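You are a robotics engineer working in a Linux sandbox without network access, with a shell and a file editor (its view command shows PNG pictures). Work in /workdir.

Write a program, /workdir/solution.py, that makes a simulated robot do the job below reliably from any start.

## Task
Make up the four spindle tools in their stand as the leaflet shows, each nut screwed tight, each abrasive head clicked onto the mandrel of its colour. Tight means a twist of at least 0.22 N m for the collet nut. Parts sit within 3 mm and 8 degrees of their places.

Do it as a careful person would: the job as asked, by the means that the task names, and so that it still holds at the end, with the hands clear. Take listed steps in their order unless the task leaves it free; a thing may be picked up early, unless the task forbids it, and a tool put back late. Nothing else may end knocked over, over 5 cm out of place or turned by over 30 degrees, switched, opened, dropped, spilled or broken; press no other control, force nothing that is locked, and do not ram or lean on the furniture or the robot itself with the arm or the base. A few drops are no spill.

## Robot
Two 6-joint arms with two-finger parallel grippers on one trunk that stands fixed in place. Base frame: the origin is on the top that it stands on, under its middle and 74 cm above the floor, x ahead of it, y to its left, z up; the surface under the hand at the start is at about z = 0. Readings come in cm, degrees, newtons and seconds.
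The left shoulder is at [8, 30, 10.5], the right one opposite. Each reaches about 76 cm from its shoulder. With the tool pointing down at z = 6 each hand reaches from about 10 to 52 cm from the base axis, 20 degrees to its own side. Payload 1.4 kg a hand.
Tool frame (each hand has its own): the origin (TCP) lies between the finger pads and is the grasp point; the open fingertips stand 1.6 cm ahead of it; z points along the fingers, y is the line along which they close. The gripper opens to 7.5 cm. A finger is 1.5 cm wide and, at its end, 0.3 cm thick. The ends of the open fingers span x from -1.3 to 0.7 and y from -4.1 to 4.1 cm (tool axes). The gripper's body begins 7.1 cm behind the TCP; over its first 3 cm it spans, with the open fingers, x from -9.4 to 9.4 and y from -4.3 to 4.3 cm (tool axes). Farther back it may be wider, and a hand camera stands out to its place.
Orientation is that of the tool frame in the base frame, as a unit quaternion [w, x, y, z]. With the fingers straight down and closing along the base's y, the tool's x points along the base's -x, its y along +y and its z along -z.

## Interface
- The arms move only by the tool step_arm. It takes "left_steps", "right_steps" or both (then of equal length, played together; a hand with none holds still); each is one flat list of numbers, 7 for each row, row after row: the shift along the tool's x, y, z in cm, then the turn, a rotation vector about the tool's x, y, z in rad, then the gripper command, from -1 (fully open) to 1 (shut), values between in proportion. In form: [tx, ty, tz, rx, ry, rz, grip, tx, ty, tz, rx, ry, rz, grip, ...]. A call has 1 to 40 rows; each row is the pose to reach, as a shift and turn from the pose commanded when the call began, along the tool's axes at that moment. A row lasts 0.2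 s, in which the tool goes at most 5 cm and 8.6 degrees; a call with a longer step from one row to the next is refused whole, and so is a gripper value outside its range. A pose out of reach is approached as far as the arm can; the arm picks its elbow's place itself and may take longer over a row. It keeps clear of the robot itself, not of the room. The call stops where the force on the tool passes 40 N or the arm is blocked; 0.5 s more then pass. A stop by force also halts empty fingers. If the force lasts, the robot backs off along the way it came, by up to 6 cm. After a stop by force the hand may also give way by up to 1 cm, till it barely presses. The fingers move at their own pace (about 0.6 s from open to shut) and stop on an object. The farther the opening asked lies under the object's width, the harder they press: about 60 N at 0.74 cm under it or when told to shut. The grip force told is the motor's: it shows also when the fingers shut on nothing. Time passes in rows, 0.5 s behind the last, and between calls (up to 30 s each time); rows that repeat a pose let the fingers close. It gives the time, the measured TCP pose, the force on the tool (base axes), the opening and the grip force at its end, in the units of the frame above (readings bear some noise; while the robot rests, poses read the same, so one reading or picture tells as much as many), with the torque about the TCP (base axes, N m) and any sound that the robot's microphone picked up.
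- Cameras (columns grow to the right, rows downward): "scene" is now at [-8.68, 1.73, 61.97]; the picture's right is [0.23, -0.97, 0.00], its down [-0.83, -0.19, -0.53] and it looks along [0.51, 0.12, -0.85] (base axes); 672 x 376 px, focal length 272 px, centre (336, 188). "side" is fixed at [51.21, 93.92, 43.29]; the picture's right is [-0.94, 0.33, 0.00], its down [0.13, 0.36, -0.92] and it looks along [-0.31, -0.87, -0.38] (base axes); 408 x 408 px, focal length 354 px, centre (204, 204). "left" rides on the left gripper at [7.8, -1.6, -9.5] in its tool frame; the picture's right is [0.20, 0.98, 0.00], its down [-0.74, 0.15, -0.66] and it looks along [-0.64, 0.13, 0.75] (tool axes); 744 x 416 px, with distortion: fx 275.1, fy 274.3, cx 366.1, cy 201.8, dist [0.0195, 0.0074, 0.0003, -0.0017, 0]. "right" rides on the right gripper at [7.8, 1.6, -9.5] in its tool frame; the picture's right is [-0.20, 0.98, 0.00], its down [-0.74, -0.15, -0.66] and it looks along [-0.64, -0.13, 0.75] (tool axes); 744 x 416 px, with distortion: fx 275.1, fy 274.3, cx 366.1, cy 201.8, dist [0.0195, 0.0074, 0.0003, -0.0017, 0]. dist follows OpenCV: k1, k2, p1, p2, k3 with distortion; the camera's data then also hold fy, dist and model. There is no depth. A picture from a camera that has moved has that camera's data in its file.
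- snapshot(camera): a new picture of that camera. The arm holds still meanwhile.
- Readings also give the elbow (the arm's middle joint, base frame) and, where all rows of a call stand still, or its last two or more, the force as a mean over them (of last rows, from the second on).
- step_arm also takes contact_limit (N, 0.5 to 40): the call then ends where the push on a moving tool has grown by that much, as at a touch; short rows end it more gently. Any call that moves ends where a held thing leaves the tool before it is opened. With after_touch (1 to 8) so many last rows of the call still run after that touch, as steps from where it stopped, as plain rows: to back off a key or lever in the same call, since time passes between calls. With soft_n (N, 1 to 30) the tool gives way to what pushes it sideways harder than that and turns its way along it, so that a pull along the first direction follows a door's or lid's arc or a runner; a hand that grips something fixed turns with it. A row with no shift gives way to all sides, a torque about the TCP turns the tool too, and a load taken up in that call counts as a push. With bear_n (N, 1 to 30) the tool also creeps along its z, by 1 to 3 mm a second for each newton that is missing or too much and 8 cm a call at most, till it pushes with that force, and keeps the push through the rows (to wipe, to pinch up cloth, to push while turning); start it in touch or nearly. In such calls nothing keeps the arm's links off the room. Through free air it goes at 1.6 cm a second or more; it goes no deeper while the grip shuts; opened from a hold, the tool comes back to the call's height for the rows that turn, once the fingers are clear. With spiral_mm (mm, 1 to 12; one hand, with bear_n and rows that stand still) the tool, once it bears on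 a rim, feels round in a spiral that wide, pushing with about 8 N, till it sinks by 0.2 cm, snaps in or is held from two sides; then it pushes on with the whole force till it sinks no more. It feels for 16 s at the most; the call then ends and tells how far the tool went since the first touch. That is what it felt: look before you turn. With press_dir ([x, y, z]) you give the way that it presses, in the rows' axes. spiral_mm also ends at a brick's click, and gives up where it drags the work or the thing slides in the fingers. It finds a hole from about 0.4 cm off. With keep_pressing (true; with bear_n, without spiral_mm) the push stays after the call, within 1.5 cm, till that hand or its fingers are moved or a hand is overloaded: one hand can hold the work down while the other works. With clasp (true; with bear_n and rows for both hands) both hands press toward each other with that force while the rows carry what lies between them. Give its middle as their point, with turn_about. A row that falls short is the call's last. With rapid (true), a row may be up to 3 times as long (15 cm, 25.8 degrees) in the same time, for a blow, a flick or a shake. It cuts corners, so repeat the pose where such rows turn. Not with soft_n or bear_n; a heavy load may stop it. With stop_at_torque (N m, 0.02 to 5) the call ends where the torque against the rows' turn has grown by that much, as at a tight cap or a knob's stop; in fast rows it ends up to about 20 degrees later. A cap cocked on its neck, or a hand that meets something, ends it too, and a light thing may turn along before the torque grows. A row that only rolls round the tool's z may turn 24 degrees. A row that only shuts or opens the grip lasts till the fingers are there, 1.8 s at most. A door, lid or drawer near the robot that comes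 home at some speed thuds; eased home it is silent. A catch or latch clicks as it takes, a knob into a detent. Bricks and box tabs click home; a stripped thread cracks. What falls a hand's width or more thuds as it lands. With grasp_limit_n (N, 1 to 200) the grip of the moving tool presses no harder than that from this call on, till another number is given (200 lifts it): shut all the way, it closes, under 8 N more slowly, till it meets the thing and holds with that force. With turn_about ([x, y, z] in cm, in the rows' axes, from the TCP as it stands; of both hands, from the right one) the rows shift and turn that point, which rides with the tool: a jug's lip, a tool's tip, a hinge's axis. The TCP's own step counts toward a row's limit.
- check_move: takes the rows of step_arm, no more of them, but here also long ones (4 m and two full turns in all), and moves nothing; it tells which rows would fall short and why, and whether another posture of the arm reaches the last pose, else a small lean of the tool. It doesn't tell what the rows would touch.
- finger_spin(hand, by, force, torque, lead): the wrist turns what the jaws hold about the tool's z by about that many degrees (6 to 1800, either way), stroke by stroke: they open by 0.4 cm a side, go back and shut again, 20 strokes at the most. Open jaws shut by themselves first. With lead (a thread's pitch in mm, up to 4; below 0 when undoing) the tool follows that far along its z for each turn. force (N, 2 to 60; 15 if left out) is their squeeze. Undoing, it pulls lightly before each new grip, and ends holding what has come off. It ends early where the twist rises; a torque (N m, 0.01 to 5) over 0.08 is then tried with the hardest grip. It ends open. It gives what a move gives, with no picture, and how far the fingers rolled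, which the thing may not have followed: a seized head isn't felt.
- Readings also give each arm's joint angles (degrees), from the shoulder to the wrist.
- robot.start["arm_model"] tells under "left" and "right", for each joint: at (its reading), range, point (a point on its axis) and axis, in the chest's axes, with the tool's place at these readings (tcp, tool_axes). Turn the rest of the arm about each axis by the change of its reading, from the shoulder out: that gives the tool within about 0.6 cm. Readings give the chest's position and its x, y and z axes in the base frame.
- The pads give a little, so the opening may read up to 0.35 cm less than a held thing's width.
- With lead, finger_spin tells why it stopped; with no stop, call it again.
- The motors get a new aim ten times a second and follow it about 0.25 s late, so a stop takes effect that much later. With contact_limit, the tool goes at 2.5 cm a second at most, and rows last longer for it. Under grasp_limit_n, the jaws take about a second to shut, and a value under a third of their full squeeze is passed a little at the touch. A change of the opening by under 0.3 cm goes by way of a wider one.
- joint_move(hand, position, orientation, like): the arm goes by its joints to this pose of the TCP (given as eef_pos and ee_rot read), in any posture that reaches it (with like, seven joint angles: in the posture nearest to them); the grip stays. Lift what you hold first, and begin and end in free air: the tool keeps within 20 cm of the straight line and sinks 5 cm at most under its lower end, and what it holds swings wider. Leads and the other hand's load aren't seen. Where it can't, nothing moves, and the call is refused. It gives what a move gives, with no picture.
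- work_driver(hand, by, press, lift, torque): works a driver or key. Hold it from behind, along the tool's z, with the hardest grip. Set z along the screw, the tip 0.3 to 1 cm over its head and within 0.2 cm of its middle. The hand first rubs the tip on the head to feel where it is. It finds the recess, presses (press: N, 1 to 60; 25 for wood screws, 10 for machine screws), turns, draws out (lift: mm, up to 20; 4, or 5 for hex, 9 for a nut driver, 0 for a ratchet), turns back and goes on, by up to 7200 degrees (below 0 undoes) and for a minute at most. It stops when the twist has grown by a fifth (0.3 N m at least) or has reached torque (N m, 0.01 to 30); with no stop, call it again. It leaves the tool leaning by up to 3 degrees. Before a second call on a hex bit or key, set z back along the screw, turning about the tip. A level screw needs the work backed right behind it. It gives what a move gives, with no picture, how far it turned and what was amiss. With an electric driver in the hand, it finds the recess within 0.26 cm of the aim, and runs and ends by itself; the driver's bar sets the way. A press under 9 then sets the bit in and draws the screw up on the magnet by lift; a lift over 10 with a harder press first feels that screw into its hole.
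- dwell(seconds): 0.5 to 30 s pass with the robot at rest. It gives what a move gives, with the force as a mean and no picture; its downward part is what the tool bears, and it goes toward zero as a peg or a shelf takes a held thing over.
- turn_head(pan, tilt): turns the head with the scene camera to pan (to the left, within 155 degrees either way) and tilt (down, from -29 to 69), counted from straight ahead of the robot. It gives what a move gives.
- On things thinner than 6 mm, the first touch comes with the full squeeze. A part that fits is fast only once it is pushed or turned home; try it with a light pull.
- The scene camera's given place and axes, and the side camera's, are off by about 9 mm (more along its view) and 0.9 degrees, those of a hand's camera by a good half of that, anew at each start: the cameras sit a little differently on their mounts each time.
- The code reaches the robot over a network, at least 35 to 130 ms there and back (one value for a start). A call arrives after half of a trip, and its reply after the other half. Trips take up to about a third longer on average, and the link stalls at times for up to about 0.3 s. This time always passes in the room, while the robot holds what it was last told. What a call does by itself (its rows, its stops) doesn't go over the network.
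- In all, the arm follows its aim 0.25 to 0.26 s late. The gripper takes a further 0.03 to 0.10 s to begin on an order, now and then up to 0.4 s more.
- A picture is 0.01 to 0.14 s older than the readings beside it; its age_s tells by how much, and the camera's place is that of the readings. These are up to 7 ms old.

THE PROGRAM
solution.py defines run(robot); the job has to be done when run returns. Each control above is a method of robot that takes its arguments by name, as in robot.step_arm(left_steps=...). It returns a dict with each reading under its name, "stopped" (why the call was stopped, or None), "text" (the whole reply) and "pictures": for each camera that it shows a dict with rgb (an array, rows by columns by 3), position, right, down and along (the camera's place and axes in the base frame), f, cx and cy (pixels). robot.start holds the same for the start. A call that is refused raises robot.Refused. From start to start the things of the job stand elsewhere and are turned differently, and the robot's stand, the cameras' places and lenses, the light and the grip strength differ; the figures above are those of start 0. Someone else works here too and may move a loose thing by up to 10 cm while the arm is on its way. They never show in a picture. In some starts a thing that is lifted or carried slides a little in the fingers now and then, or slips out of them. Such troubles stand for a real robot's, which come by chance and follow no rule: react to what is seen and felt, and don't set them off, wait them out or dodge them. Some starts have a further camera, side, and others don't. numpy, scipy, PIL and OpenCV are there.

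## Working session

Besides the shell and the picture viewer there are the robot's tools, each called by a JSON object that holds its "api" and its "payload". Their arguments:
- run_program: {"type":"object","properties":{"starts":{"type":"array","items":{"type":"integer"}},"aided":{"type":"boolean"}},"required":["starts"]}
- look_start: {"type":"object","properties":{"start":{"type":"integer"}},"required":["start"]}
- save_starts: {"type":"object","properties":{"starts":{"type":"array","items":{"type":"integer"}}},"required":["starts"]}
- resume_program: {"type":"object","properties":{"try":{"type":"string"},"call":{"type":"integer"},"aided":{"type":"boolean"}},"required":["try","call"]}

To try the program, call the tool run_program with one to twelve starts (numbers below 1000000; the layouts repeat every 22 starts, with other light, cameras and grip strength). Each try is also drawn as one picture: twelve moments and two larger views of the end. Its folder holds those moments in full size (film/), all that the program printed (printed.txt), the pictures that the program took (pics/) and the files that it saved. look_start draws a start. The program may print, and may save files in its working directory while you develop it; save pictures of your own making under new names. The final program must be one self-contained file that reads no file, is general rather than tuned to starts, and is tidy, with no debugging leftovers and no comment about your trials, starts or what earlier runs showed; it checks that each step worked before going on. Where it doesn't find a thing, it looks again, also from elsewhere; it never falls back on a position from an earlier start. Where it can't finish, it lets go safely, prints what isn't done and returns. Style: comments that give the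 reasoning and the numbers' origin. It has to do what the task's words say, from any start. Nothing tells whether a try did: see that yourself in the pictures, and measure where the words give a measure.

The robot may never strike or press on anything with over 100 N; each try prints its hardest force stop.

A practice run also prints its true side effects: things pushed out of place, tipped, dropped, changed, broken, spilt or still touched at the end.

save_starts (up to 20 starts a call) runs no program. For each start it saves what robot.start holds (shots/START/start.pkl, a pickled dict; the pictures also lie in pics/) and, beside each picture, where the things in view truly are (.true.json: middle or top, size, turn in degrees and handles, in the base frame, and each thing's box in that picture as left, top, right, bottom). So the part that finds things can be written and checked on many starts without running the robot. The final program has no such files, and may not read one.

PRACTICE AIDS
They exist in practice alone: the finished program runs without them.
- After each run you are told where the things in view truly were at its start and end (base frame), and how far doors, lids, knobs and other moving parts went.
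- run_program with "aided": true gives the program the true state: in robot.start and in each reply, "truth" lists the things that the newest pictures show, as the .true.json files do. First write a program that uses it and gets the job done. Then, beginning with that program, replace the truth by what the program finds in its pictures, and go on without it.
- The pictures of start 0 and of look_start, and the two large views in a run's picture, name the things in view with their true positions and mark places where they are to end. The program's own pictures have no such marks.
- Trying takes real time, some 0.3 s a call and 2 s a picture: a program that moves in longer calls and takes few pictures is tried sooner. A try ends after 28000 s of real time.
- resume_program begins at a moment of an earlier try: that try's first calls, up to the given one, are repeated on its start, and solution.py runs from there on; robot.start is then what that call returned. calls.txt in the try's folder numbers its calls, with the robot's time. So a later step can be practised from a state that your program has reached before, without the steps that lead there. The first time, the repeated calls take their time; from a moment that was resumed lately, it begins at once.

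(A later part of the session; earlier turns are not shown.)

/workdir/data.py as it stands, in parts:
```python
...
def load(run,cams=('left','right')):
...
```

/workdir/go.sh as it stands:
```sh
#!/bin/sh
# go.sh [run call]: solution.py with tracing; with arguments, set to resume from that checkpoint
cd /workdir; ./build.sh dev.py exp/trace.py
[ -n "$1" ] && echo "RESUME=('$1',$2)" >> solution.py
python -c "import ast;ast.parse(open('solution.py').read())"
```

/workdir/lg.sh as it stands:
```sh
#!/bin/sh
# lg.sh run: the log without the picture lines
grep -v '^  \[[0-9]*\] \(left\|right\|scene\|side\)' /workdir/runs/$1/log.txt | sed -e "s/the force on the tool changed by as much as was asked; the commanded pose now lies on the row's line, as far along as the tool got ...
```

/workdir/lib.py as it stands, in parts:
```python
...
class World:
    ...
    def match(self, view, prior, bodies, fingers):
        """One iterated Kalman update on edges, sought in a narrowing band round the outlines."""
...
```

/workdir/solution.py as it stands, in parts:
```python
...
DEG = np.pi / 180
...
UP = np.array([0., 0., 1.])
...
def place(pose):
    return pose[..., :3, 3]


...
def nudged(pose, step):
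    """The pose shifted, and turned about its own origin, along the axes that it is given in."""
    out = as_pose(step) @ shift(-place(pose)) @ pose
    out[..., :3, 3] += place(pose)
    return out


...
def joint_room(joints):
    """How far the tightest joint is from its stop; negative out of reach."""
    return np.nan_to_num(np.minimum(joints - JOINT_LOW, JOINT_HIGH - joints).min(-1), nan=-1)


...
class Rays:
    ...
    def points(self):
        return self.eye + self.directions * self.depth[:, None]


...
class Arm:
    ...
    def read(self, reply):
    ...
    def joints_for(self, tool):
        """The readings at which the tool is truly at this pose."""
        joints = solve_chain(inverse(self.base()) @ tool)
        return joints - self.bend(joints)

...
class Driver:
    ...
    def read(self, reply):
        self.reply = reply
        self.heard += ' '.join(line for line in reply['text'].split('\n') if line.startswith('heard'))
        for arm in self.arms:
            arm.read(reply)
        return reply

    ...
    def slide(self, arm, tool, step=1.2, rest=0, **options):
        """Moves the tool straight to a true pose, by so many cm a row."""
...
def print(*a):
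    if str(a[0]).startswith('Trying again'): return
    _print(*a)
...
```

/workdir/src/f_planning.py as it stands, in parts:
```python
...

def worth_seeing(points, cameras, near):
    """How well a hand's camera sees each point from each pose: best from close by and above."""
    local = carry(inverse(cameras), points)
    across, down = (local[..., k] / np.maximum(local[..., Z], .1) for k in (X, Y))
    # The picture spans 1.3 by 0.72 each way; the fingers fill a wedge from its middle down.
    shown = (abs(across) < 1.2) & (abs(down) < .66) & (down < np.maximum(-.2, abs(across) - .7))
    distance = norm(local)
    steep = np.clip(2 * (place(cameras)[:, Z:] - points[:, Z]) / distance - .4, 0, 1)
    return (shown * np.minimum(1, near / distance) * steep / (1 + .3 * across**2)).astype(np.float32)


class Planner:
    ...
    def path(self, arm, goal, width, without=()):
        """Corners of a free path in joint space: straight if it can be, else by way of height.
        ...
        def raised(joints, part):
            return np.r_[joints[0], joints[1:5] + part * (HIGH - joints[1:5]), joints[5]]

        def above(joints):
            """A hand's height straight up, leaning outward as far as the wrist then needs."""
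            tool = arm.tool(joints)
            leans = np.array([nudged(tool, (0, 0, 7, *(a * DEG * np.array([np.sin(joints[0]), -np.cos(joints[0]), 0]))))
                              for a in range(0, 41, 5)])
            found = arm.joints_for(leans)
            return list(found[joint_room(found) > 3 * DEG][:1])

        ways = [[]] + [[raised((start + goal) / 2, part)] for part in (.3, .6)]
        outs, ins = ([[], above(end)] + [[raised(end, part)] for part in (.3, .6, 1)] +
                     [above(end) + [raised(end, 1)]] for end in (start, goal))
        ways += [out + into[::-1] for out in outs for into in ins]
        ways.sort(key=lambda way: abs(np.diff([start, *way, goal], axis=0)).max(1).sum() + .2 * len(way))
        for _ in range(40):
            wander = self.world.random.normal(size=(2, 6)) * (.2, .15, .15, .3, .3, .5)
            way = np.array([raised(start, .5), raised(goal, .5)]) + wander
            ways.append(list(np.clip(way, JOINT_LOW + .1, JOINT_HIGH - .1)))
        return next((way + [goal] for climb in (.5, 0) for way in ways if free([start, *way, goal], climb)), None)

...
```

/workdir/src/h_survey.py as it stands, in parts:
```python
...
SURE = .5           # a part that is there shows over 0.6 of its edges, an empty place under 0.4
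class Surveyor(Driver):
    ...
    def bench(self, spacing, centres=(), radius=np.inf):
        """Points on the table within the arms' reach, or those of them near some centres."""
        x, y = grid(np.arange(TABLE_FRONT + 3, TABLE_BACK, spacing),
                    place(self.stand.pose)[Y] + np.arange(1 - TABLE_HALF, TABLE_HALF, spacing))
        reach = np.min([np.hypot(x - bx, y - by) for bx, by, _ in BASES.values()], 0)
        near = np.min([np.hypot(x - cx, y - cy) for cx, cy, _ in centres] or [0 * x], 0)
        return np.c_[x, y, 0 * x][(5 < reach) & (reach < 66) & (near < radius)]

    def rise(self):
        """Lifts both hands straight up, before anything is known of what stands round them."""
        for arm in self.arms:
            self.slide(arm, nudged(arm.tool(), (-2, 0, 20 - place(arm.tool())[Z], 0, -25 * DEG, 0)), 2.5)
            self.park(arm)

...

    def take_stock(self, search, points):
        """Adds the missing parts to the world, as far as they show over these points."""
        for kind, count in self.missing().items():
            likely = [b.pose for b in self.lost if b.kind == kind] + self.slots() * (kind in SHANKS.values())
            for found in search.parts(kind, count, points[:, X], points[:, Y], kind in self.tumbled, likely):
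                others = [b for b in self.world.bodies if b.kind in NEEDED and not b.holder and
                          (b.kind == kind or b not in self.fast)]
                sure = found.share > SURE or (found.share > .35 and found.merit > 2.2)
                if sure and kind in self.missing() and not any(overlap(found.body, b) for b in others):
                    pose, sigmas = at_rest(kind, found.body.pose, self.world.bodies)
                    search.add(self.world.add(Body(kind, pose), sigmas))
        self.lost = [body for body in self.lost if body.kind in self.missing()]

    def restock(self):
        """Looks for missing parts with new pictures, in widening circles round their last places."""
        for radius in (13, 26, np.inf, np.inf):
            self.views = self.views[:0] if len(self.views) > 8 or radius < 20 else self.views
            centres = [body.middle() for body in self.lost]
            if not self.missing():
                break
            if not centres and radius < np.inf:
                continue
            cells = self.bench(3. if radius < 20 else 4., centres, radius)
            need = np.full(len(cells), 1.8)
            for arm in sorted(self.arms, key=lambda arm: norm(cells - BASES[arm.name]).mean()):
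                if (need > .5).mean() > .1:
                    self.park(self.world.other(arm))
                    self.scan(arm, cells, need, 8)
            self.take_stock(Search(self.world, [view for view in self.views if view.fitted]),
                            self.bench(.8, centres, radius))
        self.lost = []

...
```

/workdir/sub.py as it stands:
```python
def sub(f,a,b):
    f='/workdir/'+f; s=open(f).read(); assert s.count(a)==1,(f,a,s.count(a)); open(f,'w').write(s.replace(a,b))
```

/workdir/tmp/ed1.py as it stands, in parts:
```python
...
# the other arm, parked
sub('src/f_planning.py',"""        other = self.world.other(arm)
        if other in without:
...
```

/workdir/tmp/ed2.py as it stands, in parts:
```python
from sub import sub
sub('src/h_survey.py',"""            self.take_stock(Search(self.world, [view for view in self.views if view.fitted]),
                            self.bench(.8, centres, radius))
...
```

```bash
cd /workdir && export OMP_NUM_THREADS=1 && python - <<'EOF'
from sub import sub
sub('src/f_planning.py',"""        def above(joints):
            \"\"\"A hand's height straight up, leaning outward as far as the wrist then needs.\"\"\"
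            tool = arm.tool(joints)
            leans = np.array([nudged(tool, (0, 0, 7, *(a * DEG * np.array([np.sin(joints[0]), -np.cos(joints[0]), 0]))))
                              for a in range(0, 41, 5)])
            found = arm.joints_for(leans)
            return list(found[joint_room(found) > 3 * DEG][:1])

""","")
sub('src/f_planning.py',"""([[], above(end)] + [[raised(end, part)] for part in (.3, .6, 1)] +
                     [above(end) + [raised(end, 1)]] for end in (start, goal))""","""([[], above(arm, end)] + [[raised(end, part)] for part in (.3, .6, 1)] +
                     [above(arm, end) + [raised(end, 1)]] for end in (start, goal))""")
sub('src/f_planning.py',"""def worth_seeing(""","""def above(arm, joints):
    \"\"\"The joints 7 cm straight up, leaning outward as far as the wrist then needs; a list of one or none.\"\"\"
    tool, across = arm.tool(joints), np.array([np.sin(joints[0]), -np.cos(joints[0]), 0])
    found = arm.joints_for(np.array([nudged(tool, np.r_[7 * UP, across * lean * DEG]) for lean in range(0, 41, 5)]))
    return list(found[joint_room(found) > 3 * DEG][:1])


def worth_seeing(""")
sub('src/h_survey.py',"""            self.slide(arm, nudged(arm.tool(), (-2, 0, 20 - place(arm.tool())[Z], 0, -25 * DEG, 0)), 2.5)
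""","""            for joints in above(arm, arm.joints):
                self.slide(arm, arm.tool(joints), 2.5)
""")
EOF
cat > replay.py <<'EOF'
"""replay.py RUN LASTCALL [checkpoint call]: runs solution.py against a recorded try (smoke test); log in tmp/replay/"""
import sys,os,pickle,glob,json,cv2,runpy,shutil
run,last=sys.argv[1],int(sys.argv[2]); D=f'/workdir/runs/{run}'
calls=pickle.load(open(f'{D}/calls.pkl','rb'))
files=sorted([f for f in glob.glob(f'{D}/pics/*.png') if not os.path.basename(f).startswith('000_')],key=lambda f:int(os.path.basename(f).split('_')[0]))
pics=dict(zip([n for n,c in enumerate(calls) if c[0]=='snapshot'],files))
class Done(BaseException): pass
class R:
    Refused=RuntimeError
    start=pickle.load(open(f"/workdir/shots/{int(run.split('start')[1])%22}/start.pkl",'rb'))
    n=int(sys.argv[3]) if len(sys.argv)>3 else 0
    reply=start
    def step_arm(s,**k):
        if s.n>=last: raise Done
        if calls[s.n][0]!='snapshot': s.reply=calls[s.n][2]; s.n+=1
        return s.reply
    turn_head=dwell=step_arm
    def snapshot(s,camera):
        while calls[s.n][0]!='snapshot' or calls[s.n][1]['camera']!=camera:
            if calls[s.n][0]!='snapshot': s.reply=calls[s.n][2]
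            s.n+=1
            if s.n>=last: raise Done
        f=sys._getframe(1)
        while not hasattr(f.f_locals.get('self'),'planner'): f=f.f_back
        f.f_locals['self'].read(s.reply)
        p=json.load(open(pics[s.n][:-4]+'.json')); p['rgb']=cv2.imread(pics[s.n])[...,::-1].copy(); s.n+=1
        return {'pictures':{camera:p},'text':'','stopped':None}
shutil.rmtree('/workdir/tmp/replay',ignore_errors=True); os.makedirs('/workdir/tmp/replay'); os.chdir('/workdir/tmp/replay')
G=runpy.run_path('/workdir/solution.py')
if len(sys.argv)>3: G['run'].__globals__['RESUME']=(run,R.n)
try: G['run'](R())
except Done: print('replayed')
EOF
./go.sh; time python replay.py 021_start6 135; grep -v '^  \[' tmp/replay/log.txt | cut -c1-230 | tail -42
```

```text
replayed
[66 t191] leg chuck (49.72,23.10,0.00) t0.1 y111.3 left lean28 cost 1.3  cpu0.1
[68 t198] see chuck (49.65,23.21,-0.00) t0.1 y112.0 share 0.93  tries [0.91 0.89 0.8  0.76 0.72 0.74 0.75 0.79 0.81]
[71 t202] took (3.90,-0.00,7.75) t151.9 y108.0 w3.15 F[4.3, -2.2, 4.5] T[0.02, 0.05, -0.03]
[73 t204] LOSE chuck (41.86,17.56,-0.00) t0.0 y-63.3
  search chuck 0s 
[73 t204] stock taken; missing {'chuck': 1}
[73 t204] see chuck H (3.81,0.00,7.79) t151.0 y107.7 share 0.86 -> (49.21,23.14,2.63) t1.8 y112.0 tries [0.85 0.84]
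[75 t212] see chuck H (3.81,0.01,7.79) t151.0 y107.8 share 0.89 -> (33.08,13.84,7.49) t1.7 y-0.2 tries [0.87 0.84]
[79 t214] see chuck H (3.81,0.01,7.79) t151.0 y107.8 share 0.86 -> (33.09,13.03,6.50) t0.4 y-0.4 tries [0.85 0.85]
[80 t217] INSERT chuck True (33.15,12.88,1.37) t0.7 y-0.4 seat (33.09,13.08,1.35) t0.0 y-0.2 w3.15 F[2.3, -0.6, 2.1] T[0.26, 0.18, -0.03]
[83 t220] see chuck (33.16,13.05,1.37) t0.1 y0.1 share 0.85  tries []
[83 t220] SEATED chuck True [ 0.07 -0.03  0.02] tilt 0.1
[83 t220] RESTOCK {'chuck': 1} ['(41.86,17.56,-0.00) t0.0 y-63.3']
  search chuck 1s (42,18,-0.0) t0 g121 m1.2 s0.62 | (42,18,-0.0) t0 g113 m1.2 s0.55 | (52,5,1.4) t82 g240 m2.4 s0.29 | (46,11,0.0) t0 g129 m1.1 s0.32 | (50,7,2.8) t90 g238 m2.3 s0.20 | (46,12,0.0) t0 g73 m0.7 s0.24
[92 t240] stock taken; missing {}
CHECKPOINT leg call 92 t=240 cpu=47
[92 t240] leg chuck (24.86,17.69,-0.00) t0.0 y-53.0 left lean28 cost 1.2  cpu0.2
[94 t241] LOSE chuck (41.84,17.59,-0.00) t0.0 y-65.4
  search chuck 0s (41,6,0.0) t9 g60 m2.3 s0.47 | (42,9,0.0) t0 g75 m2.9 s0.31 | (50,14,2.1) t83 g89 m3.1 s0.29 | (50,11,0.0) t0 g69 m2.6 s0.26 | (44,11,2.4) t95 g89 m3.0 s0.08
[94 t241] stock taken; missing {}
[94 t241] see chuck (24.82,17.62,-0.00) t0.0 y-15.5 share None  tries [0.65 0.61 0.72 0.53 0.62 0.72 0.62 0.67 0.56]
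[94 t241] leg chuck (24.82,17.62,-0.00) t0.0 y-15.5 left lean28 cost 1.2  cpu0.1
[96 t243] see chuck (24.78,17.55,-0.00) t0.0 y111.6 share None  tries [0.54 0.5  0.5  0.5  0.5  0.5  0.54 0.57 0.57]
[96 t243] leg chuck (24.78,17.55,-0.00) t0.0 y111.6 left lean28 cost 1.3  cpu0.1
[98 t247] LOSE chuck (41.96,6.86,0.00) t0.0 y1.9
  search chuck 0s (39,7,-0.0) t0 g33 m1.7 s0.29 | (44,10,1.6) t81 g51 m3.2 s0.00
[98 t247] stock taken; missing {'chuck': 1}
[98 t247] see chuck (24.78,17.55,-0.00) t0.0 y111.6 share None  tries [0. 0. 0. 0. 0. 0. 0. 0. 0.]
TROUBLE [104] the fingers did not shut on the chuck
[105 t254] RESTOCK {'chuck': 1} ['(41.96,6.86,0.00) t0.0 y1.9']
  search chuck 0s (38,9,7.3) t87 g75 m1.4 s0.54 | (44,-2,0.2) t55 g44 m0.8 s0.35 | (39,-0,0.0) t0 g27 m0.7 s0.32 | (36,2,0.0) t0 g69 m1.8 s0.00 | (40,-1,2.1) t86 g105 m3.0 s0.00
[114 t270] stock taken; missing {}
CHECKPOINT leg call 114 t=270 cpu=52
[114 t270] leg chuck (25.11,17.57,-0.00) t0.1 y107.6 right lean52 cost 5.7  cpu0.1
[114 t270] leg chuck (12.18,12.02,0.01) t0.2 y-147.4 right lean28 cost 1.1  cpu0.2
[116 t300] LOSE chuck (25.11,17.57,-0.00) t0.1 y107.6
  search chuck 0s (24,22,1.5) t84 g16 m0.6 s0.37
[116 t300] stock taken; missing {'chuck': 1}
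[116 t300] see chuck (12.27,12.08,0.01) t0.2 y-120.9 share 0.94  tries [0.82 0.92 0.94 0.84 0.78 0.77 0.74 0.75 0.76]
[116 t300] leg chuck (12.27,12.08,0.01) t0.2 y-120.9 right lean28 cost 1.2  cpu0.2
TROUBLE [116] there is no sure way to the chuck
[116 t300] RESTOCK {'chuck': 1} ['(25.11,17.57,-0.00) t0.1 y107.6']
real	0m54.518s
user	0m54.290s
sys	0m0.220s
```

```bash
cd /workdir && python - <<'EOF'
from sub import sub
sub('src/h_survey.py',"""    def take_stock(self, search, points):
        \"\"\"Adds the missing parts to the world, as far as they show over these points.\"\"\"""","""    def take_stock(self, search, points, last=False):
        \"\"\"Adds the missing parts to the world, as far as they show over these points. In the last
        resort the right colours make up for poor edges; each part is confirmed before it is taken.\"\"\"""")
sub('src/h_survey.py',"found.share > SURE or (found.share > .35 and found.merit > 2.2)","found.share > SURE or (last and found.share > .35 and found.merit > 2.2)")
sub('src/h_survey.py',"        for radius in (13, 26, np.inf, np.inf):","        for attempt, radius in enumerate((13, 26, np.inf, np.inf)):")
sub('src/h_survey.py',"""                            self.bench(.8, centres, radius))
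        self.lost = []""","""                            self.bench(.8, centres, radius), attempt == 3)
        self.lost = []""")
EOF
./go.sh; export OMP_NUM_THREADS=1; python replay.py 021_start6 70
```

```text
replayed
```

{"api": "run_program", "payload": {"starts": [0,1,2,3,4,5,8,10]}}

```text
start 0: the program ran to its end; ended at 2788 s after 1178 calls; force stops 0; side effects: none; picture: runs/023_start0/film.png
truly, at the start (base frame, cm): collet chuck middle [18.7, 38.6, 2.3], turned 91.0 degrees; spring collet middle [17.0, 21.2, 1.7], turned 122.0 degrees; router bit middle [32.5, -19.3, 4.9], turned -90.0 degrees; collet chuck middle [15.0, 50.0, 4.8], turned 75.0 degrees; spring collet middle [41.7, 25.8, 1.7], turned 115.0 degrees; red mandrel middle [32.5, -10.3, 4.6], turned -90.0 degrees; collet chuck middle [27.6, 27.8, 4.8], turned -82.0 degrees; spring collet middle [52.6, 27.1, 1.7], turned 142.0 degrees; blue mandrel middle [32.5, -23.8, 4.6], turned -90.0 degrees; collet chuck middle [39.4, 19.2, 4.8], turned 163.0 degrees; spring collet middle [49.9, 34.8, 1.7], turned 81.0 degrees; yellow mandrel middle [32.5, -14.8, 4.6], turned -90.0 degrees; collet nut middle [20.9, 15.2, 1.2], turned 103.0 degrees; collet nut middle [17.0, -9.4, 1.2], turned -7.0 degrees; flap wheel middle [51.9, -3.7, 1.9], turned 93.0 degrees; collet nut middle [24.5, -27.8, 1.2], turned -154.0 degrees
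truly, at the end (base frame, cm): collet chuck middle [-1.1, 9.8, 1.9], turned -3.0 degrees; spring collet middle [17.0, 21.2, 1.7], turned 122.0 degrees; router bit middle [33.0, 23.3, 12.1], turned -28.0 degrees; collet chuck middle [33.0, 23.3, 6.2], turned -93.0 degrees; spring collet middle [38.2, 27.9, 1.1], turned 38.0 degrees; red mandrel middle [32.5, -10.3, 4.6], turned -90.0 degrees; collet chuck middle [33.0, 8.9, 6.2], turned -93.0 degrees; spring collet middle [33.0, 8.9, 10.5], turned 94.0 degrees; blue mandrel middle [33.0, 8.9, 11.8], turned -23.0 degrees; collet chuck middle [33.0, 1.6, 6.2], turned 89.0 degrees; spring collet middle [33.0, 23.3, 10.5], turned 48.0 degrees; yellow mandrel middle [32.5, -14.8, 4.6], turned -90.0 degrees; collet nut middle [33.0, 23.3, 11.3], turned 38.0 degrees; collet nut middle [17.0, -9.4, 1.2], turned -7.0 degrees; flap wheel middle [51.9, -3.7, 1.9], turned 93.0 degrees; collet nut middle [24.5, -27.8, 1.2], turned -154.0 degrees
Not done: the flap wheel tool still lacks its chuck, collet, red mandrel, nut, flap wheel.
Not done: the disc pad tool still lacks its collet, yellow mandrel, nut, disc pad.
parts [4, 0, 5, 1] tight 2
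calls 1178 cpu=384 rss=286 46 troubles ['206:lose collet', '206:no free path for the left arm', '281:no free path for the left arm', '352:no free path for the left arm', '429:no free path for the left arm']

start 1: the program ran to its end; ended at 996 s after 486 calls; force stops 0; side effects: none; picture: runs/023_start1/film.png
truly, at the start (base frame, cm): collet chuck middle [22.0, -21.7, 4.8], turned -40.0 degrees; spring collet middle [56.9, 1.0, 1.7], turned 47.0 degrees; router bit middle [32.5, -59.3, 4.9], turned -90.0 degrees; collet chuck middle [44.6, -19.7, 4.8], turned -56.0 degrees; spring collet middle [33.2, -8.7, 1.1], turned -61.0 degrees; red mandrel middle [32.5, -50.3, 4.6], turned -90.0 degrees; collet chuck middle [51.0, 3.7, 4.8], turned 70.0 degrees; spring collet middle [28.5, 14.5, 1.7], turned -48.0 degrees; blue mandrel middle [32.5, -63.8, 4.6], turned -90.0 degrees; collet chuck middle [37.5, 20.9, 4.8], turned 13.0 degrees; spring collet middle [17.1, -9.3, 1.7], turned 154.0 degrees; yellow mandrel middle [32.5, -54.8, 4.6], turned -90.0 degrees; collet nut middle [7.1, -58.1, 1.2], turned 55.0 degrees; collet nut middle [28.5, -72.1, 1.2], turned -135.0 degrees; flap wheel middle [41.3, -28.8, 1.9], turned -174.0 degrees; collet nut middle [15.1, -49.5, 1.2], turned -116.0 degrees
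truly, at the end (base frame, cm): collet chuck middle [33.0, -38.3, 6.2], turned -93.0 degrees; spring collet middle [56.9, 7.2, 1.7], turned 46.0 degrees; router bit middle [33.0, -16.6, 12.1], turned 4.0 degrees; collet chuck middle [33.1, -31.0, 6.2], turned -90.0 degrees; spring collet middle [33.2, -8.7, 1.1], turned -61.0 degrees; red mandrel middle [32.5, -50.3, 4.6], turned -90.0 degrees; collet chuck middle [33.0, -23.9, 6.2], turned 91.0 degrees; spring collet middle [33.0, -16.6, 10.5], turned -65.0 degrees; blue mandrel middle [32.5, -63.8, 4.6], turned -90.0 degrees; collet chuck middle [33.0, -16.6, 6.2], turned -93.0 degrees; spring collet middle [33.0, -38.2, 10.5], turned 42.0 degrees; yellow mandrel middle [33.0, -38.2, 11.8], turned -79.0 degrees; collet nut middle [7.1, -58.1, 1.2], turned 55.0 degrees; collet nut middle [28.5, -72.1, 1.2], turned -135.0 degrees; flap wheel middle [41.3, -28.8, 1.9], turned -174.0 degrees; collet nut middle [33.0, -38.3, 11.3], turned -41.0 degrees
Not done: the flap wheel tool still lacks its collet, red mandrel, nut, flap wheel.
Not done: the felt bob tool still lacks its collet, blue mandrel, nut, felt bob.
parts [4, 1, 1, 5] tight 2
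calls 486 cpu=104 rss=283 27 troubles ['175:lose collet', '175:the collet is not where it was', '198:no collet was found within reach', '198:no collet was found within reach', '198:no collet was found within reach']

start 2: the program ran to its end; ended at 1670 s after 815 calls; force stops 0; side effects: none; picture: runs/023_start2/film.png
truly, at the start (base frame, cm): collet chuck middle [56.7, 29.9, 4.8], turned -16.0 degrees; spring collet middle [12.4, 21.9, 1.7], turned 5.0 degrees; router bit middle [32.5, -39.3, 4.9], turned -90.0 degrees; collet chuck middle [25.6, -17.4, 4.8], turned 63.0 degrees; spring collet middle [34.9, 31.0, 1.7], turned 93.0 degrees; red mandrel middle [32.5, -30.3, 4.6], turned -90.0 degrees; collet chuck middle [38.9, -9.0, 4.8], turned 110.0 degrees; spring collet middle [44.9, -7.2, 1.7], turned 62.0 degrees; blue mandrel middle [32.5, -43.8, 4.6], turned -90.0 degrees; collet chuck middle [20.8, -3.4, 4.8], turned 52.0 degrees; spring collet middle [11.1, -1.5, 1.7], turned -138.0 degrees; yellow mandrel middle [32.5, -34.8, 4.6], turned -90.0 degrees; collet nut middle [24.7, -34.9, 1.2], turned -133.0 degrees; collet nut middle [48.1, -38.3, 1.2], turned 71.0 degrees; flap wheel middle [19.0, -53.3, 1.9], turned 98.0 degrees; collet nut middle [37.4, -53.0, 1.2], turned -145.0 degrees
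truly, at the end (base frame, cm): collet chuck middle [33.0, 3.3, 6.2], turned -93.0 degrees; spring collet middle [33.1, -3.9, 10.5], turned 176.0 degrees; router bit middle [33.0, 3.3, 12.1], turned -62.0 degrees; collet chuck middle [33.0, -18.2, 6.2], turned 87.0 degrees; red mandrel middle [33.0, -3.9, 11.8], turned -29.0 degrees; collet chuck middle [33.0, -11.2, 6.2], turned 87.0 degrees; spring collet middle [33.0, -18.2, 10.5], turned 35.0 degrees; blue mandrel middle [33.0, -11.1, 11.8], turned -11.0 degrees; collet chuck middle [33.0, -3.9, 6.2], turned 87.0 degrees; spring collet middle [33.0, -11.1, 10.5], turned -161.0 degrees; yellow mandrel middle [33.0, -18.2, 11.8], turned -74.0 degrees; collet nut middle [33.0, 3.3, 11.3], turned -30.0 degrees; collet nut middle [33.0, -3.9, 11.3], turned 100.0 degrees; flap wheel middle [32.9, -3.9, 16.7], turned 147.0 degrees; collet nut middle [33.0, -18.2, 11.3], turned -100.0 degrees; felt bob middle [32.9, -11.2, 17.3], turned 175.0 degrees
parts [4, 5, 5, 5] tight 4
calls 815 cpu=160 rss=282 12 troubles ['144:the chuck slipped out of the fingers', '144:lose chuck', '204:the fingers did not shut on the collet', '207:no free path for the right arm', '218:the fingers did not shut on the collet']

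start 3: the program ran to its end; ended at 12586 s after 5242 calls; force stops 0; side effects: none; picture: runs/023_start3/film.png
truly, at the start (base frame, cm): collet chuck middle [18.3, 35.9, 2.3], turned 89.0 degrees; spring collet middle [39.3, 27.4, 1.7], turned 107.0 degrees; router bit middle [32.5, -19.3, 4.9], turned -90.0 degrees; collet chuck middle [13.5, 42.1, 4.8], turned -66.0 degrees; spring collet middle [40.2, 52.0, 1.7], turned 134.0 degrees; red mandrel middle [32.5, -10.3, 4.6], turned -90.0 degrees; collet chuck middle [24.1, 22.5, 4.8], turned 7.0 degrees; spring collet middle [14.6, 52.1, 1.7], turned -147.0 degrees; blue mandrel middle [32.5, -23.8, 4.6], turned -90.0 degrees; collet chuck middle [42.7, 21.5, 4.8], turned 61.0 degrees; spring collet middle [13.4, 7.2, 1.7], turned 147.0 degrees; yellow mandrel middle [32.5, -14.8, 4.6], turned -90.0 degrees; collet nut middle [54.8, -15.0, 1.2], turned -178.0 degrees; collet nut middle [43.6, -3.6, 1.2], turned 95.0 degrees; flap wheel middle [45.2, 13.4, 1.9], turned 72.0 degrees; collet nut middle [40.7, -36.9, 1.2], turned 9.0 degrees
truly, at the end (base frame, cm): collet chuck middle [18.3, 35.9, 2.3], turned 89.0 degrees; spring collet middle [33.0, 1.7, 10.5], turned 51.0 degrees; router bit middle [41.4, 26.5, 0.5], turned 39.0 degrees; collet chuck middle [33.0, 23.3, 6.2], turned -91.0 degrees; spring collet middle [33.0, 8.9, 10.5], turned 90.0 degrees; red mandrel middle [32.5, -10.3, 4.6], turned -90.0 degrees; collet chuck middle [33.0, 8.9, 6.2], turned -93.0 degrees; spring collet middle [33.0, 23.3, 10.5], turned 164.0 degrees; blue mandrel middle [33.0, 9.0, 11.8], turned -71.0 degrees; collet chuck middle [33.0, 1.6, 6.2], turned 87.0 degrees; spring collet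 middle [13.4, 7.2, 1.7], turned 147.0 degrees; yellow mandrel middle [33.0, 1.7, 11.8], turned -55.0 degrees; collet nut middle [54.8, -15.0, 1.2], turned -178.0 degrees; collet nut middle [33.0, 8.9, 11.3], turned 29.0 degrees; flap wheel middle [45.2, 13.4, 1.9], turned 72.0 degrees; collet nut middle [40.7, -36.9, 1.2], turned 9.0 degrees
Not done: the router bit tool still lacks its router bit, nut.
Not done: the flap wheel tool still lacks its chuck, collet, red mandrel, nut, flap wheel.
parts [2, 0, 5, 5] tight 2
calls 5242 cpu=991 rss=309 69 troubles ['212:no chuck was found within reach', '282:no chuck was found within reach', '347:no chuck was found within reach', '419:no chuck was found within reach', '489:no chuck was found within reach']

start 4: the program ran to its end; ended at 1582 s after 809 calls; force stops 0; side effects: none; picture: runs/023_start4/film.png
truly, at the start (base frame, cm): collet chuck middle [51.7, 33.1, 4.8], turned -110.0 degrees; spring collet middle [24.6, 26.0, 1.7], turned -162.0 degrees; router bit middle [32.5, -9.3, 4.9], turned -90.0 degrees; collet chuck middle [30.9, 66.2, 4.8], turned 16.0 degrees; spring collet middle [23.3, 66.8, 1.7], turned -113.0 degrees; red mandrel middle [32.5, -0.3, 4.6], turned -90.0 degrees; collet chuck middle [43.5, 22.3, 4.8], turned -133.0 degrees; spring collet middle [46.8, 56.6, 1.7], turned -88.0 degrees; blue mandrel middle [32.5, -13.8, 4.6], turned -90.0 degrees; collet chuck middle [32.9, 40.3, 4.5], turned 113.0 degrees; spring collet middle [8.9, 44.5, 1.7], turned -15.0 degrees; yellow mandrel middle [32.5, -4.8, 4.6], turned -90.0 degrees; collet nut middle [27.6, 15.5, 1.2], turned 131.0 degrees; collet nut middle [46.9, 3.0, 1.2], turned -3.0 degrees; flap wheel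 middle [13.9, 16.6, 1.9], turned 19.0 degrees; collet nut middle [45.9, -21.9, 1.2], turned -69.0 degrees
truly, at the end (base frame, cm): collet chuck middle [33.0, 18.9, 6.2], turned -93.0 degrees; spring collet middle [33.0, 11.7, 10.5], turned -136.0 degrees; router bit middle [33.0, 33.2, 12.1], turned -42.0 degrees; collet chuck middle [33.0, 33.3, 6.2], turned -93.0 degrees; spring collet middle [33.0, 33.2, 10.5], turned -167.0 degrees; red mandrel middle [33.0, 26.1, 11.8], turned -53.0 degrees; collet chuck middle [33.0, 11.7, 6.2], turned -93.0 degrees; spring collet middle [33.0, 26.1, 10.5], turned -99.0 degrees; blue mandrel middle [33.0, 18.9, 11.8], turned -114.0 degrees; collet chuck middle [33.0, 26.1, 6.2], turned -93.0 degrees; spring collet middle [33.0, 18.9, 10.5], turned -66.0 degrees; yellow mandrel middle [33.0, 11.8, 11.8], turned -122.0 degrees; collet nut middle [33.0, 33.3, 11.3], turned 89.0 degrees; collet nut middle [33.0, 26.1, 11.3], turned -27.0 degrees; flap wheel middle [32.9, 26.1, 16.7], turned 115.0 degrees; collet nut middle [33.0, 11.7, 11.3], turned 4.0 degrees
parts [4, 5, 5, 5] tight 4
calls 809 cpu=126 rss=280 7 troubles ['122:lose chuck', '122:the chuck is not where it was', '219:lose collet', '219:the collet is not where it was', '221:lose collet']

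start 5: the program ran to its end; ended at 552 s after 261 calls; force stops 0; side effects: none; picture: runs/023_start5/film.png
truly, at the start (base frame, cm): collet chuck middle [49.2, -10.0, 4.8], turned 168.0 degrees; spring collet middle [50.8, 19.7, 1.7], turned -100.0 degrees; router bit middle [32.5, -49.3, 4.9], turned -90.0 degrees; collet chuck middle [20.8, -13.6, 4.8], turned -139.0 degrees; spring collet middle [39.6, -1.2, 1.7], turned 167.0 degrees; red mandrel middle [32.5, -40.3, 4.6], turned -90.0 degrees; collet chuck middle [30.3, 27.9, 1.9], turned 173.0 degrees; spring collet middle [12.8, 1.3, 1.7], turned 107.0 degrees; blue mandrel middle [32.5, -53.8, 4.6], turned -90.0 degrees; collet chuck middle [39.8, -10.7, 4.8], turned 90.0 degrees; spring collet middle [24.2, 16.0, 2.5], turned -28.0 degrees; yellow mandrel middle [32.5, -44.8, 4.6], turned -90.0 degrees; collet nut middle [21.3, -5.3, 1.2], turned 174.0 degrees; collet nut middle [7.0, -53.0, 1.2], turned -142.0 degrees; flap wheel middle [39.2, -17.5, 1.9], turned -69.0 degrees; collet nut middle [51.7, -49.0, 1.2], turned 32.0 degrees
truly, at the end (base frame, cm): collet chuck middle [33.0, -13.8, 6.2], turned 93.0 degrees; spring collet middle [50.8, 19.7, 1.7], turned -100.0 degrees; router bit middle [32.5, -49.3, 4.9], turned -90.0 degrees; collet chuck middle [33.0, -28.3, 6.2], turned 91.0 degrees; spring collet middle [39.6, -1.2, 1.7], turned 167.0 degrees; red mandrel middle [32.5, -40.3, 4.6], turned -90.0 degrees; collet chuck middle [33.0, -6.7, 6.2], turned 88.0 degrees; spring collet middle [12.8, 1.3, 1.7], turned 107.0 degrees; blue mandrel middle [32.5, -53.8, 4.6], turned -90.0 degrees; collet chuck middle [33.0, -21.1, 6.2], turned 91.0 degrees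; spring collet middle [24.2, 16.0, 2.5], turned -28.0 degrees; yellow mandrel middle [32.5, -44.8, 4.6], turned -90.0 degrees; collet nut middle [21.3, -5.3, 1.2], turned 174.0 degrees; collet nut middle [7.0, -53.0, 1.2], turned -142.0 degrees; flap wheel middle [39.2, -17.5, 1.9], turned -69.0 degrees; collet nut middle [51.7, -49.0, 1.2], turned 32.0 degrees
Giving up: no free path for the right arm.
Not done: the router bit tool still lacks its collet, router bit, nut.
Not done: the flap wheel tool still lacks its collet, red mandrel, nut, flap wheel.
Not done: the felt bob tool still lacks its collet, blue mandrel, nut, felt bob.
Not done: the disc pad tool still lacks its chuck, collet, yellow mandrel, nut, disc pad.
parts [1, 1, 1, 0] tight 0
calls 261 cpu=110 rss=280 23 troubles ['171:the chuck slipped out of the fingers', '171:lose chuck', '257:the chuck would not go in', '257:no free path for the right arm', '257:no free path for the right arm']

start 8: the program ran to its end; ended at 1514 s after 816 calls; force stops 0; side effects: none; picture: runs/023_start8/film.png
truly, at the start (base frame, cm): collet chuck middle [13.0, 55.2, 4.8], turned -67.0 degrees; spring collet middle [13.4, 43.1, 1.7], turned 156.0 degrees; router bit middle [32.5, -14.3, 4.9], turned -90.0 degrees; collet chuck middle [23.8, 22.4, 4.8], turned 161.0 degrees; spring collet middle [50.5, 45.6, 1.7], turned -42.0 degrees; red mandrel middle [32.5, -5.3, 4.6], turned -90.0 degrees; collet chuck middle [43.6, 56.3, 4.8], turned -97.0 degrees; spring collet middle [28.0, 28.1, 1.7], turned 108.0 degrees; blue mandrel middle [32.5, -18.8, 4.6], turned -90.0 degrees; collet chuck middle [38.7, 24.3, 4.8], turned 105.0 degrees; spring collet middle [13.5, 16.5, 1.7],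 turned -84.0 degrees; yellow mandrel middle [32.5, -9.8, 4.6], turned -90.0 degrees; collet nut middle [52.8, -14.3, 1.2], turned 122.0 degrees; collet nut middle [38.7, 15.7, 1.2], turned -43.0 degrees; flap wheel middle [23.7, 12.2, 1.9], turned 58.0 degrees; collet nut middle [16.2, -15.1, 1.2], turned 77.0 degrees
truly, at the end (base frame, cm): collet chuck middle [33.0, 21.1, 6.2], turned -93.0 degrees; spring collet middle [33.0, 21.1, 10.5], turned 12.0 degrees; router bit middle [33.0, 28.3, 12.1], turned -15.0 degrees; collet chuck middle [33.0, 6.7, 6.2], turned 87.0 degrees; spring collet middle [33.0, 28.3, 10.5], turned -49.0 degrees; red mandrel middle [33.0, 21.1, 11.8], turned -75.0 degrees; collet chuck middle [33.0, 28.3, 6.2], turned -93.0 degrees; spring collet middle [32.9, 13.8, 10.5], turned 54.0 degrees; blue mandrel middle [32.9, 13.8, 11.8], turned -65.0 degrees; collet chuck middle [33.0, 13.9, 6.2], turned 91.0 degrees; spring collet middle [33.0, 6.7, 10.5], turned -129.0 degrees; yellow mandrel middle [33.0, 6.7, 11.8], turned -73.0 degrees; collet nut middle [33.0, 21.1, 11.3], turned 139.0 degrees; collet nut middle [33.0, 28.3, 11.3], turned 84.0 degrees; flap wheel middle [32.9, 21.1, 16.7], turned 30.0 degrees; collet nut middle [33.0, 13.9, 11.3], turned 99.0 degrees
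parts [4, 5, 5, 5] tight 4
calls 816 cpu=153 rss=284 4 troubles ['259:lose collet', '259:the collet is not where it was', '794:no free path for the right arm', '794:no free path for the right arm']

start 10: the program ran to its end; ended at 1698 s after 814 calls; force stops 0; side effects: none; picture: runs/023_start10/film.png
truly, at the start (base frame, cm): collet chuck middle [26.0, 21.7, 4.8], turned -31.0 degrees; spring collet middle [38.6, 23.7, 1.7], turned 2.0 degrees; router bit middle [32.5, -19.3, 4.9], turned -90.0 degrees; collet chuck middle [48.0, 19.1, 4.8], turned -126.0 degrees; spring collet middle [37.1, 54.9, 1.7], turned -96.0 degrees; red mandrel middle [32.5, -10.3, 4.6], turned -90.0 degrees; collet chuck middle [26.9, 54.0, 4.8], turned -149.0 degrees; spring collet middle [12.9, 34.4, 1.7], turned -112.0 degrees; blue mandrel middle [32.5, -23.8, 4.6], turned -90.0 degrees; collet chuck middle [41.7, 9.9, 4.8], turned 140.0 degrees; spring collet middle [53.2, 44.4, 1.7], turned -94.0 degrees; yellow mandrel middle [32.5, -14.8, 4.6], turned -90.0 degrees; collet nut middle [53.8, -19.1, 1.2], turned 95.0 degrees; collet nut middle [17.4, 12.6, 1.2], turned -39.0 degrees; flap wheel middle [41.5, -2.6, 1.9], turned -55.0 degrees; collet nut middle [28.4, -35.2, 1.2], turned 159.0 degrees
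truly, at the end (base frame, cm): collet chuck middle [33.0, 8.9, 6.2], turned -88.0 degrees; spring collet middle [33.0, 1.7, 10.5], turned -53.0 degrees; router bit middle [39.7, 28.7, 0.5], turned -169.0 degrees; collet chuck middle [33.0, 16.2, 6.2], turned -93.0 degrees; spring collet middle [32.9, 23.3, 10.5], turned -131.0 degrees; red mandrel middle [33.0, 16.2, 11.8], turned -83.0 degrees; collet chuck middle [32.9, 23.4, 6.2], turned 90.0 degrees; spring collet middle [12.9, 34.4, 1.7], turned -112.0 degrees; blue mandrel middle [32.5, -23.8, 4.6], turned -90.0 degrees; collet chuck middle [33.0, 1.7, 6.2], turned 87.0 degrees; spring collet middle [33.0, 16.1, 10.5], turned -157.0 degrees; yellow mandrel middle [33.0, 1.8, 11.8], turned -66.0 degrees; collet nut middle [53.8, -19.1, 1.2], turned 95.0 degrees; collet nut middle [33.0, 16.2, 11.3], turned -30.0 degrees; flap wheel middle [32.9, 16.2, 16.7], turned -91.0 degrees; collet nut middle [28.4, -35.2, 1.2], turned 159.0 degrees
Not done: the router bit tool still lacks its router bit, nut.
Not done: the felt bob tool still lacks its collet, blue mandrel, nut, felt bob.
parts [2, 5, 1, 5] tight 2
calls 814 cpu=294 rss=287 49 troubles ['163:lose chuck', '163:the chuck is not where it was', '209:the chuck slipped out of the fingers', '209:lose chuck', '338:no free path for the left arm']
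```

```bash
cd /workdir; cat > tr.sh <<'EOF'
#!/bin/sh
# tr.sh run from to [width]: log lines between two call numbers
./lg.sh $1 ${4:-200} | awk -v a=$2 -v b=$3 '{ if (match($0,/\[[0-9]+/) && RSTART<12) n=substr($0,RSTART+1,RLENGTH-1)+0; if (n>=a && n<=b) print }' | grep -v '^CHECKPOINT\|^STOCK' | sed -e 's/  tries.*//; s/ tries.*//; s/ cpu[0-9.]*$//'
EOF
chmod +x tr.sh; for s in 0 1 2 3 4 5 8 10; do echo "== $s"; grep -h 'TROUBLE\|LOSE' runs/023_start$s/log.txt | sed -e 's/TROUBLE //' | awk '{k=$0; sub(/^\[[^]]*\] /,"",k); if (k!=p) printf "%s; ", $0; p=k}' | cut -c1-1100; echo; done
```

```text
== 0
[206 t515] LOSE collet (17.00,21.21,-0.00) t0.0 y-157.8; [206] no free path for the left arm; [860] there is no sure way to the chuck; [870] the fingers did not shut on the chuck; [873 t2204] LOSE chuck (2.85,14.82,0.97) t71.8 y11.2; [873] the chuck is not where it was; [883 t2226] LOSE chuck (0.03,11.02,0.44) t35.2 y-141.9; [883] the chuck is not where it was; [891] no chuck was found within reach; [938] the collet slipped out of the fingers; [938 t2306] LOSE collet (41.61,25.86,3.11) t0.3 y21.7; [939] the left arm was stopped on its way: stopped in row 2 (left hand): the held thing left the tool; the commanded pose is now the measured one; [947] no collet was found within reach; 

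== 1
[175 t391] LOSE collet (57.06,1.18,-0.00) t0.0 y56.3; [175] the collet is not where it was; [198] no collet was found within reach; [254] the fingers did not shut on the nut; 

== 2
[144] the chuck slipped out of the fingers; [144 t305] LOSE chuck (25.48,-17.83,3.12) t0.5 y151.4; [204] the fingers did not shut on the collet; [207] no free path for the right arm; [218] the fingers did not shut on the collet; [760 t1557] LOSE felt bob (32.71,-29.15,0.77) t56.4 y109.8; [760] the felt bob is not where it was; [770 t1578] LOSE felt bob (32.20,-26.77,0.00) t0.0 y-69.9; [770] the felt bob is not where it was; [788] the felt bob has swung too far in the fingers; [788] no free path for the right arm; 

== 3
[212] no chuck was found within reach; [1714 t4154] LOSE collet (40.04,52.18,-0.01) t0.2 y87.0; [1714] the collet is not where it was; [1786 t4325] LOSE collet (42.01,50.49,0.00) t0.0 y77.7; [1786] the collet is not where it was; [1928] the router bit is not in its place; [2026 t4808] LOSE router bit (32.99,23.44,7.66) t0.0 y20.1; [2026] the router bit is not in its place; [2151] no router bit was found within reach; [3764] no felt bob was found within reach; 

== 4
[122 t326] LOSE chuck (32.93,41.73,0.08) t24.0 y-71.9; [122] the chuck is not where it was; [219 t483] LOSE collet (46.97,56.39,-0.00) t0.0 y65.2; [219] the collet is not where it was; [221 t486] LOSE collet (52.34,54.31,0.00) t0.0 y75.8; [221] the collet is not where it was; [302] the router bit is not in its place; 

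== 5
[171] the chuck slipped out of the fingers; [171 t349] LOSE chuck (24.53,-24.86,8.97) t16.0 y134.3; [257] the chuck would not go in; [257] no free path for the right arm; 

== 8
[259 t437] LOSE collet (13.40,16.52,0.00) t0.0 y40.0; [259] the collet is not where it was; [794] no free path for the right arm; 

== 10
[163 t387] LOSE chuck (26.37,21.47,-0.00) t0.2 y44.4; [163] the chuck is not where it was; [209] the chuck slipped out of the fingers; [209 t486] LOSE chuck (29.70,13.44,12.63) t4.6 y13.6; [338] no free path for the left arm; [363 t748] LOSE collet (13.07,34.16,-0.01) t0.0 y-43.9; [363] the collet is not where it was; [365] no free path for the left arm; [395] the fingers did not shut on the collet; [398] no free path for the left arm; [432] the router bit is not in its place; [482 t1015] LOSE router bit (33.18,22.99,7.65) t0.0 y29.8; [482] the router bit is not in its place; [582] no router bit was found within reach; 
```

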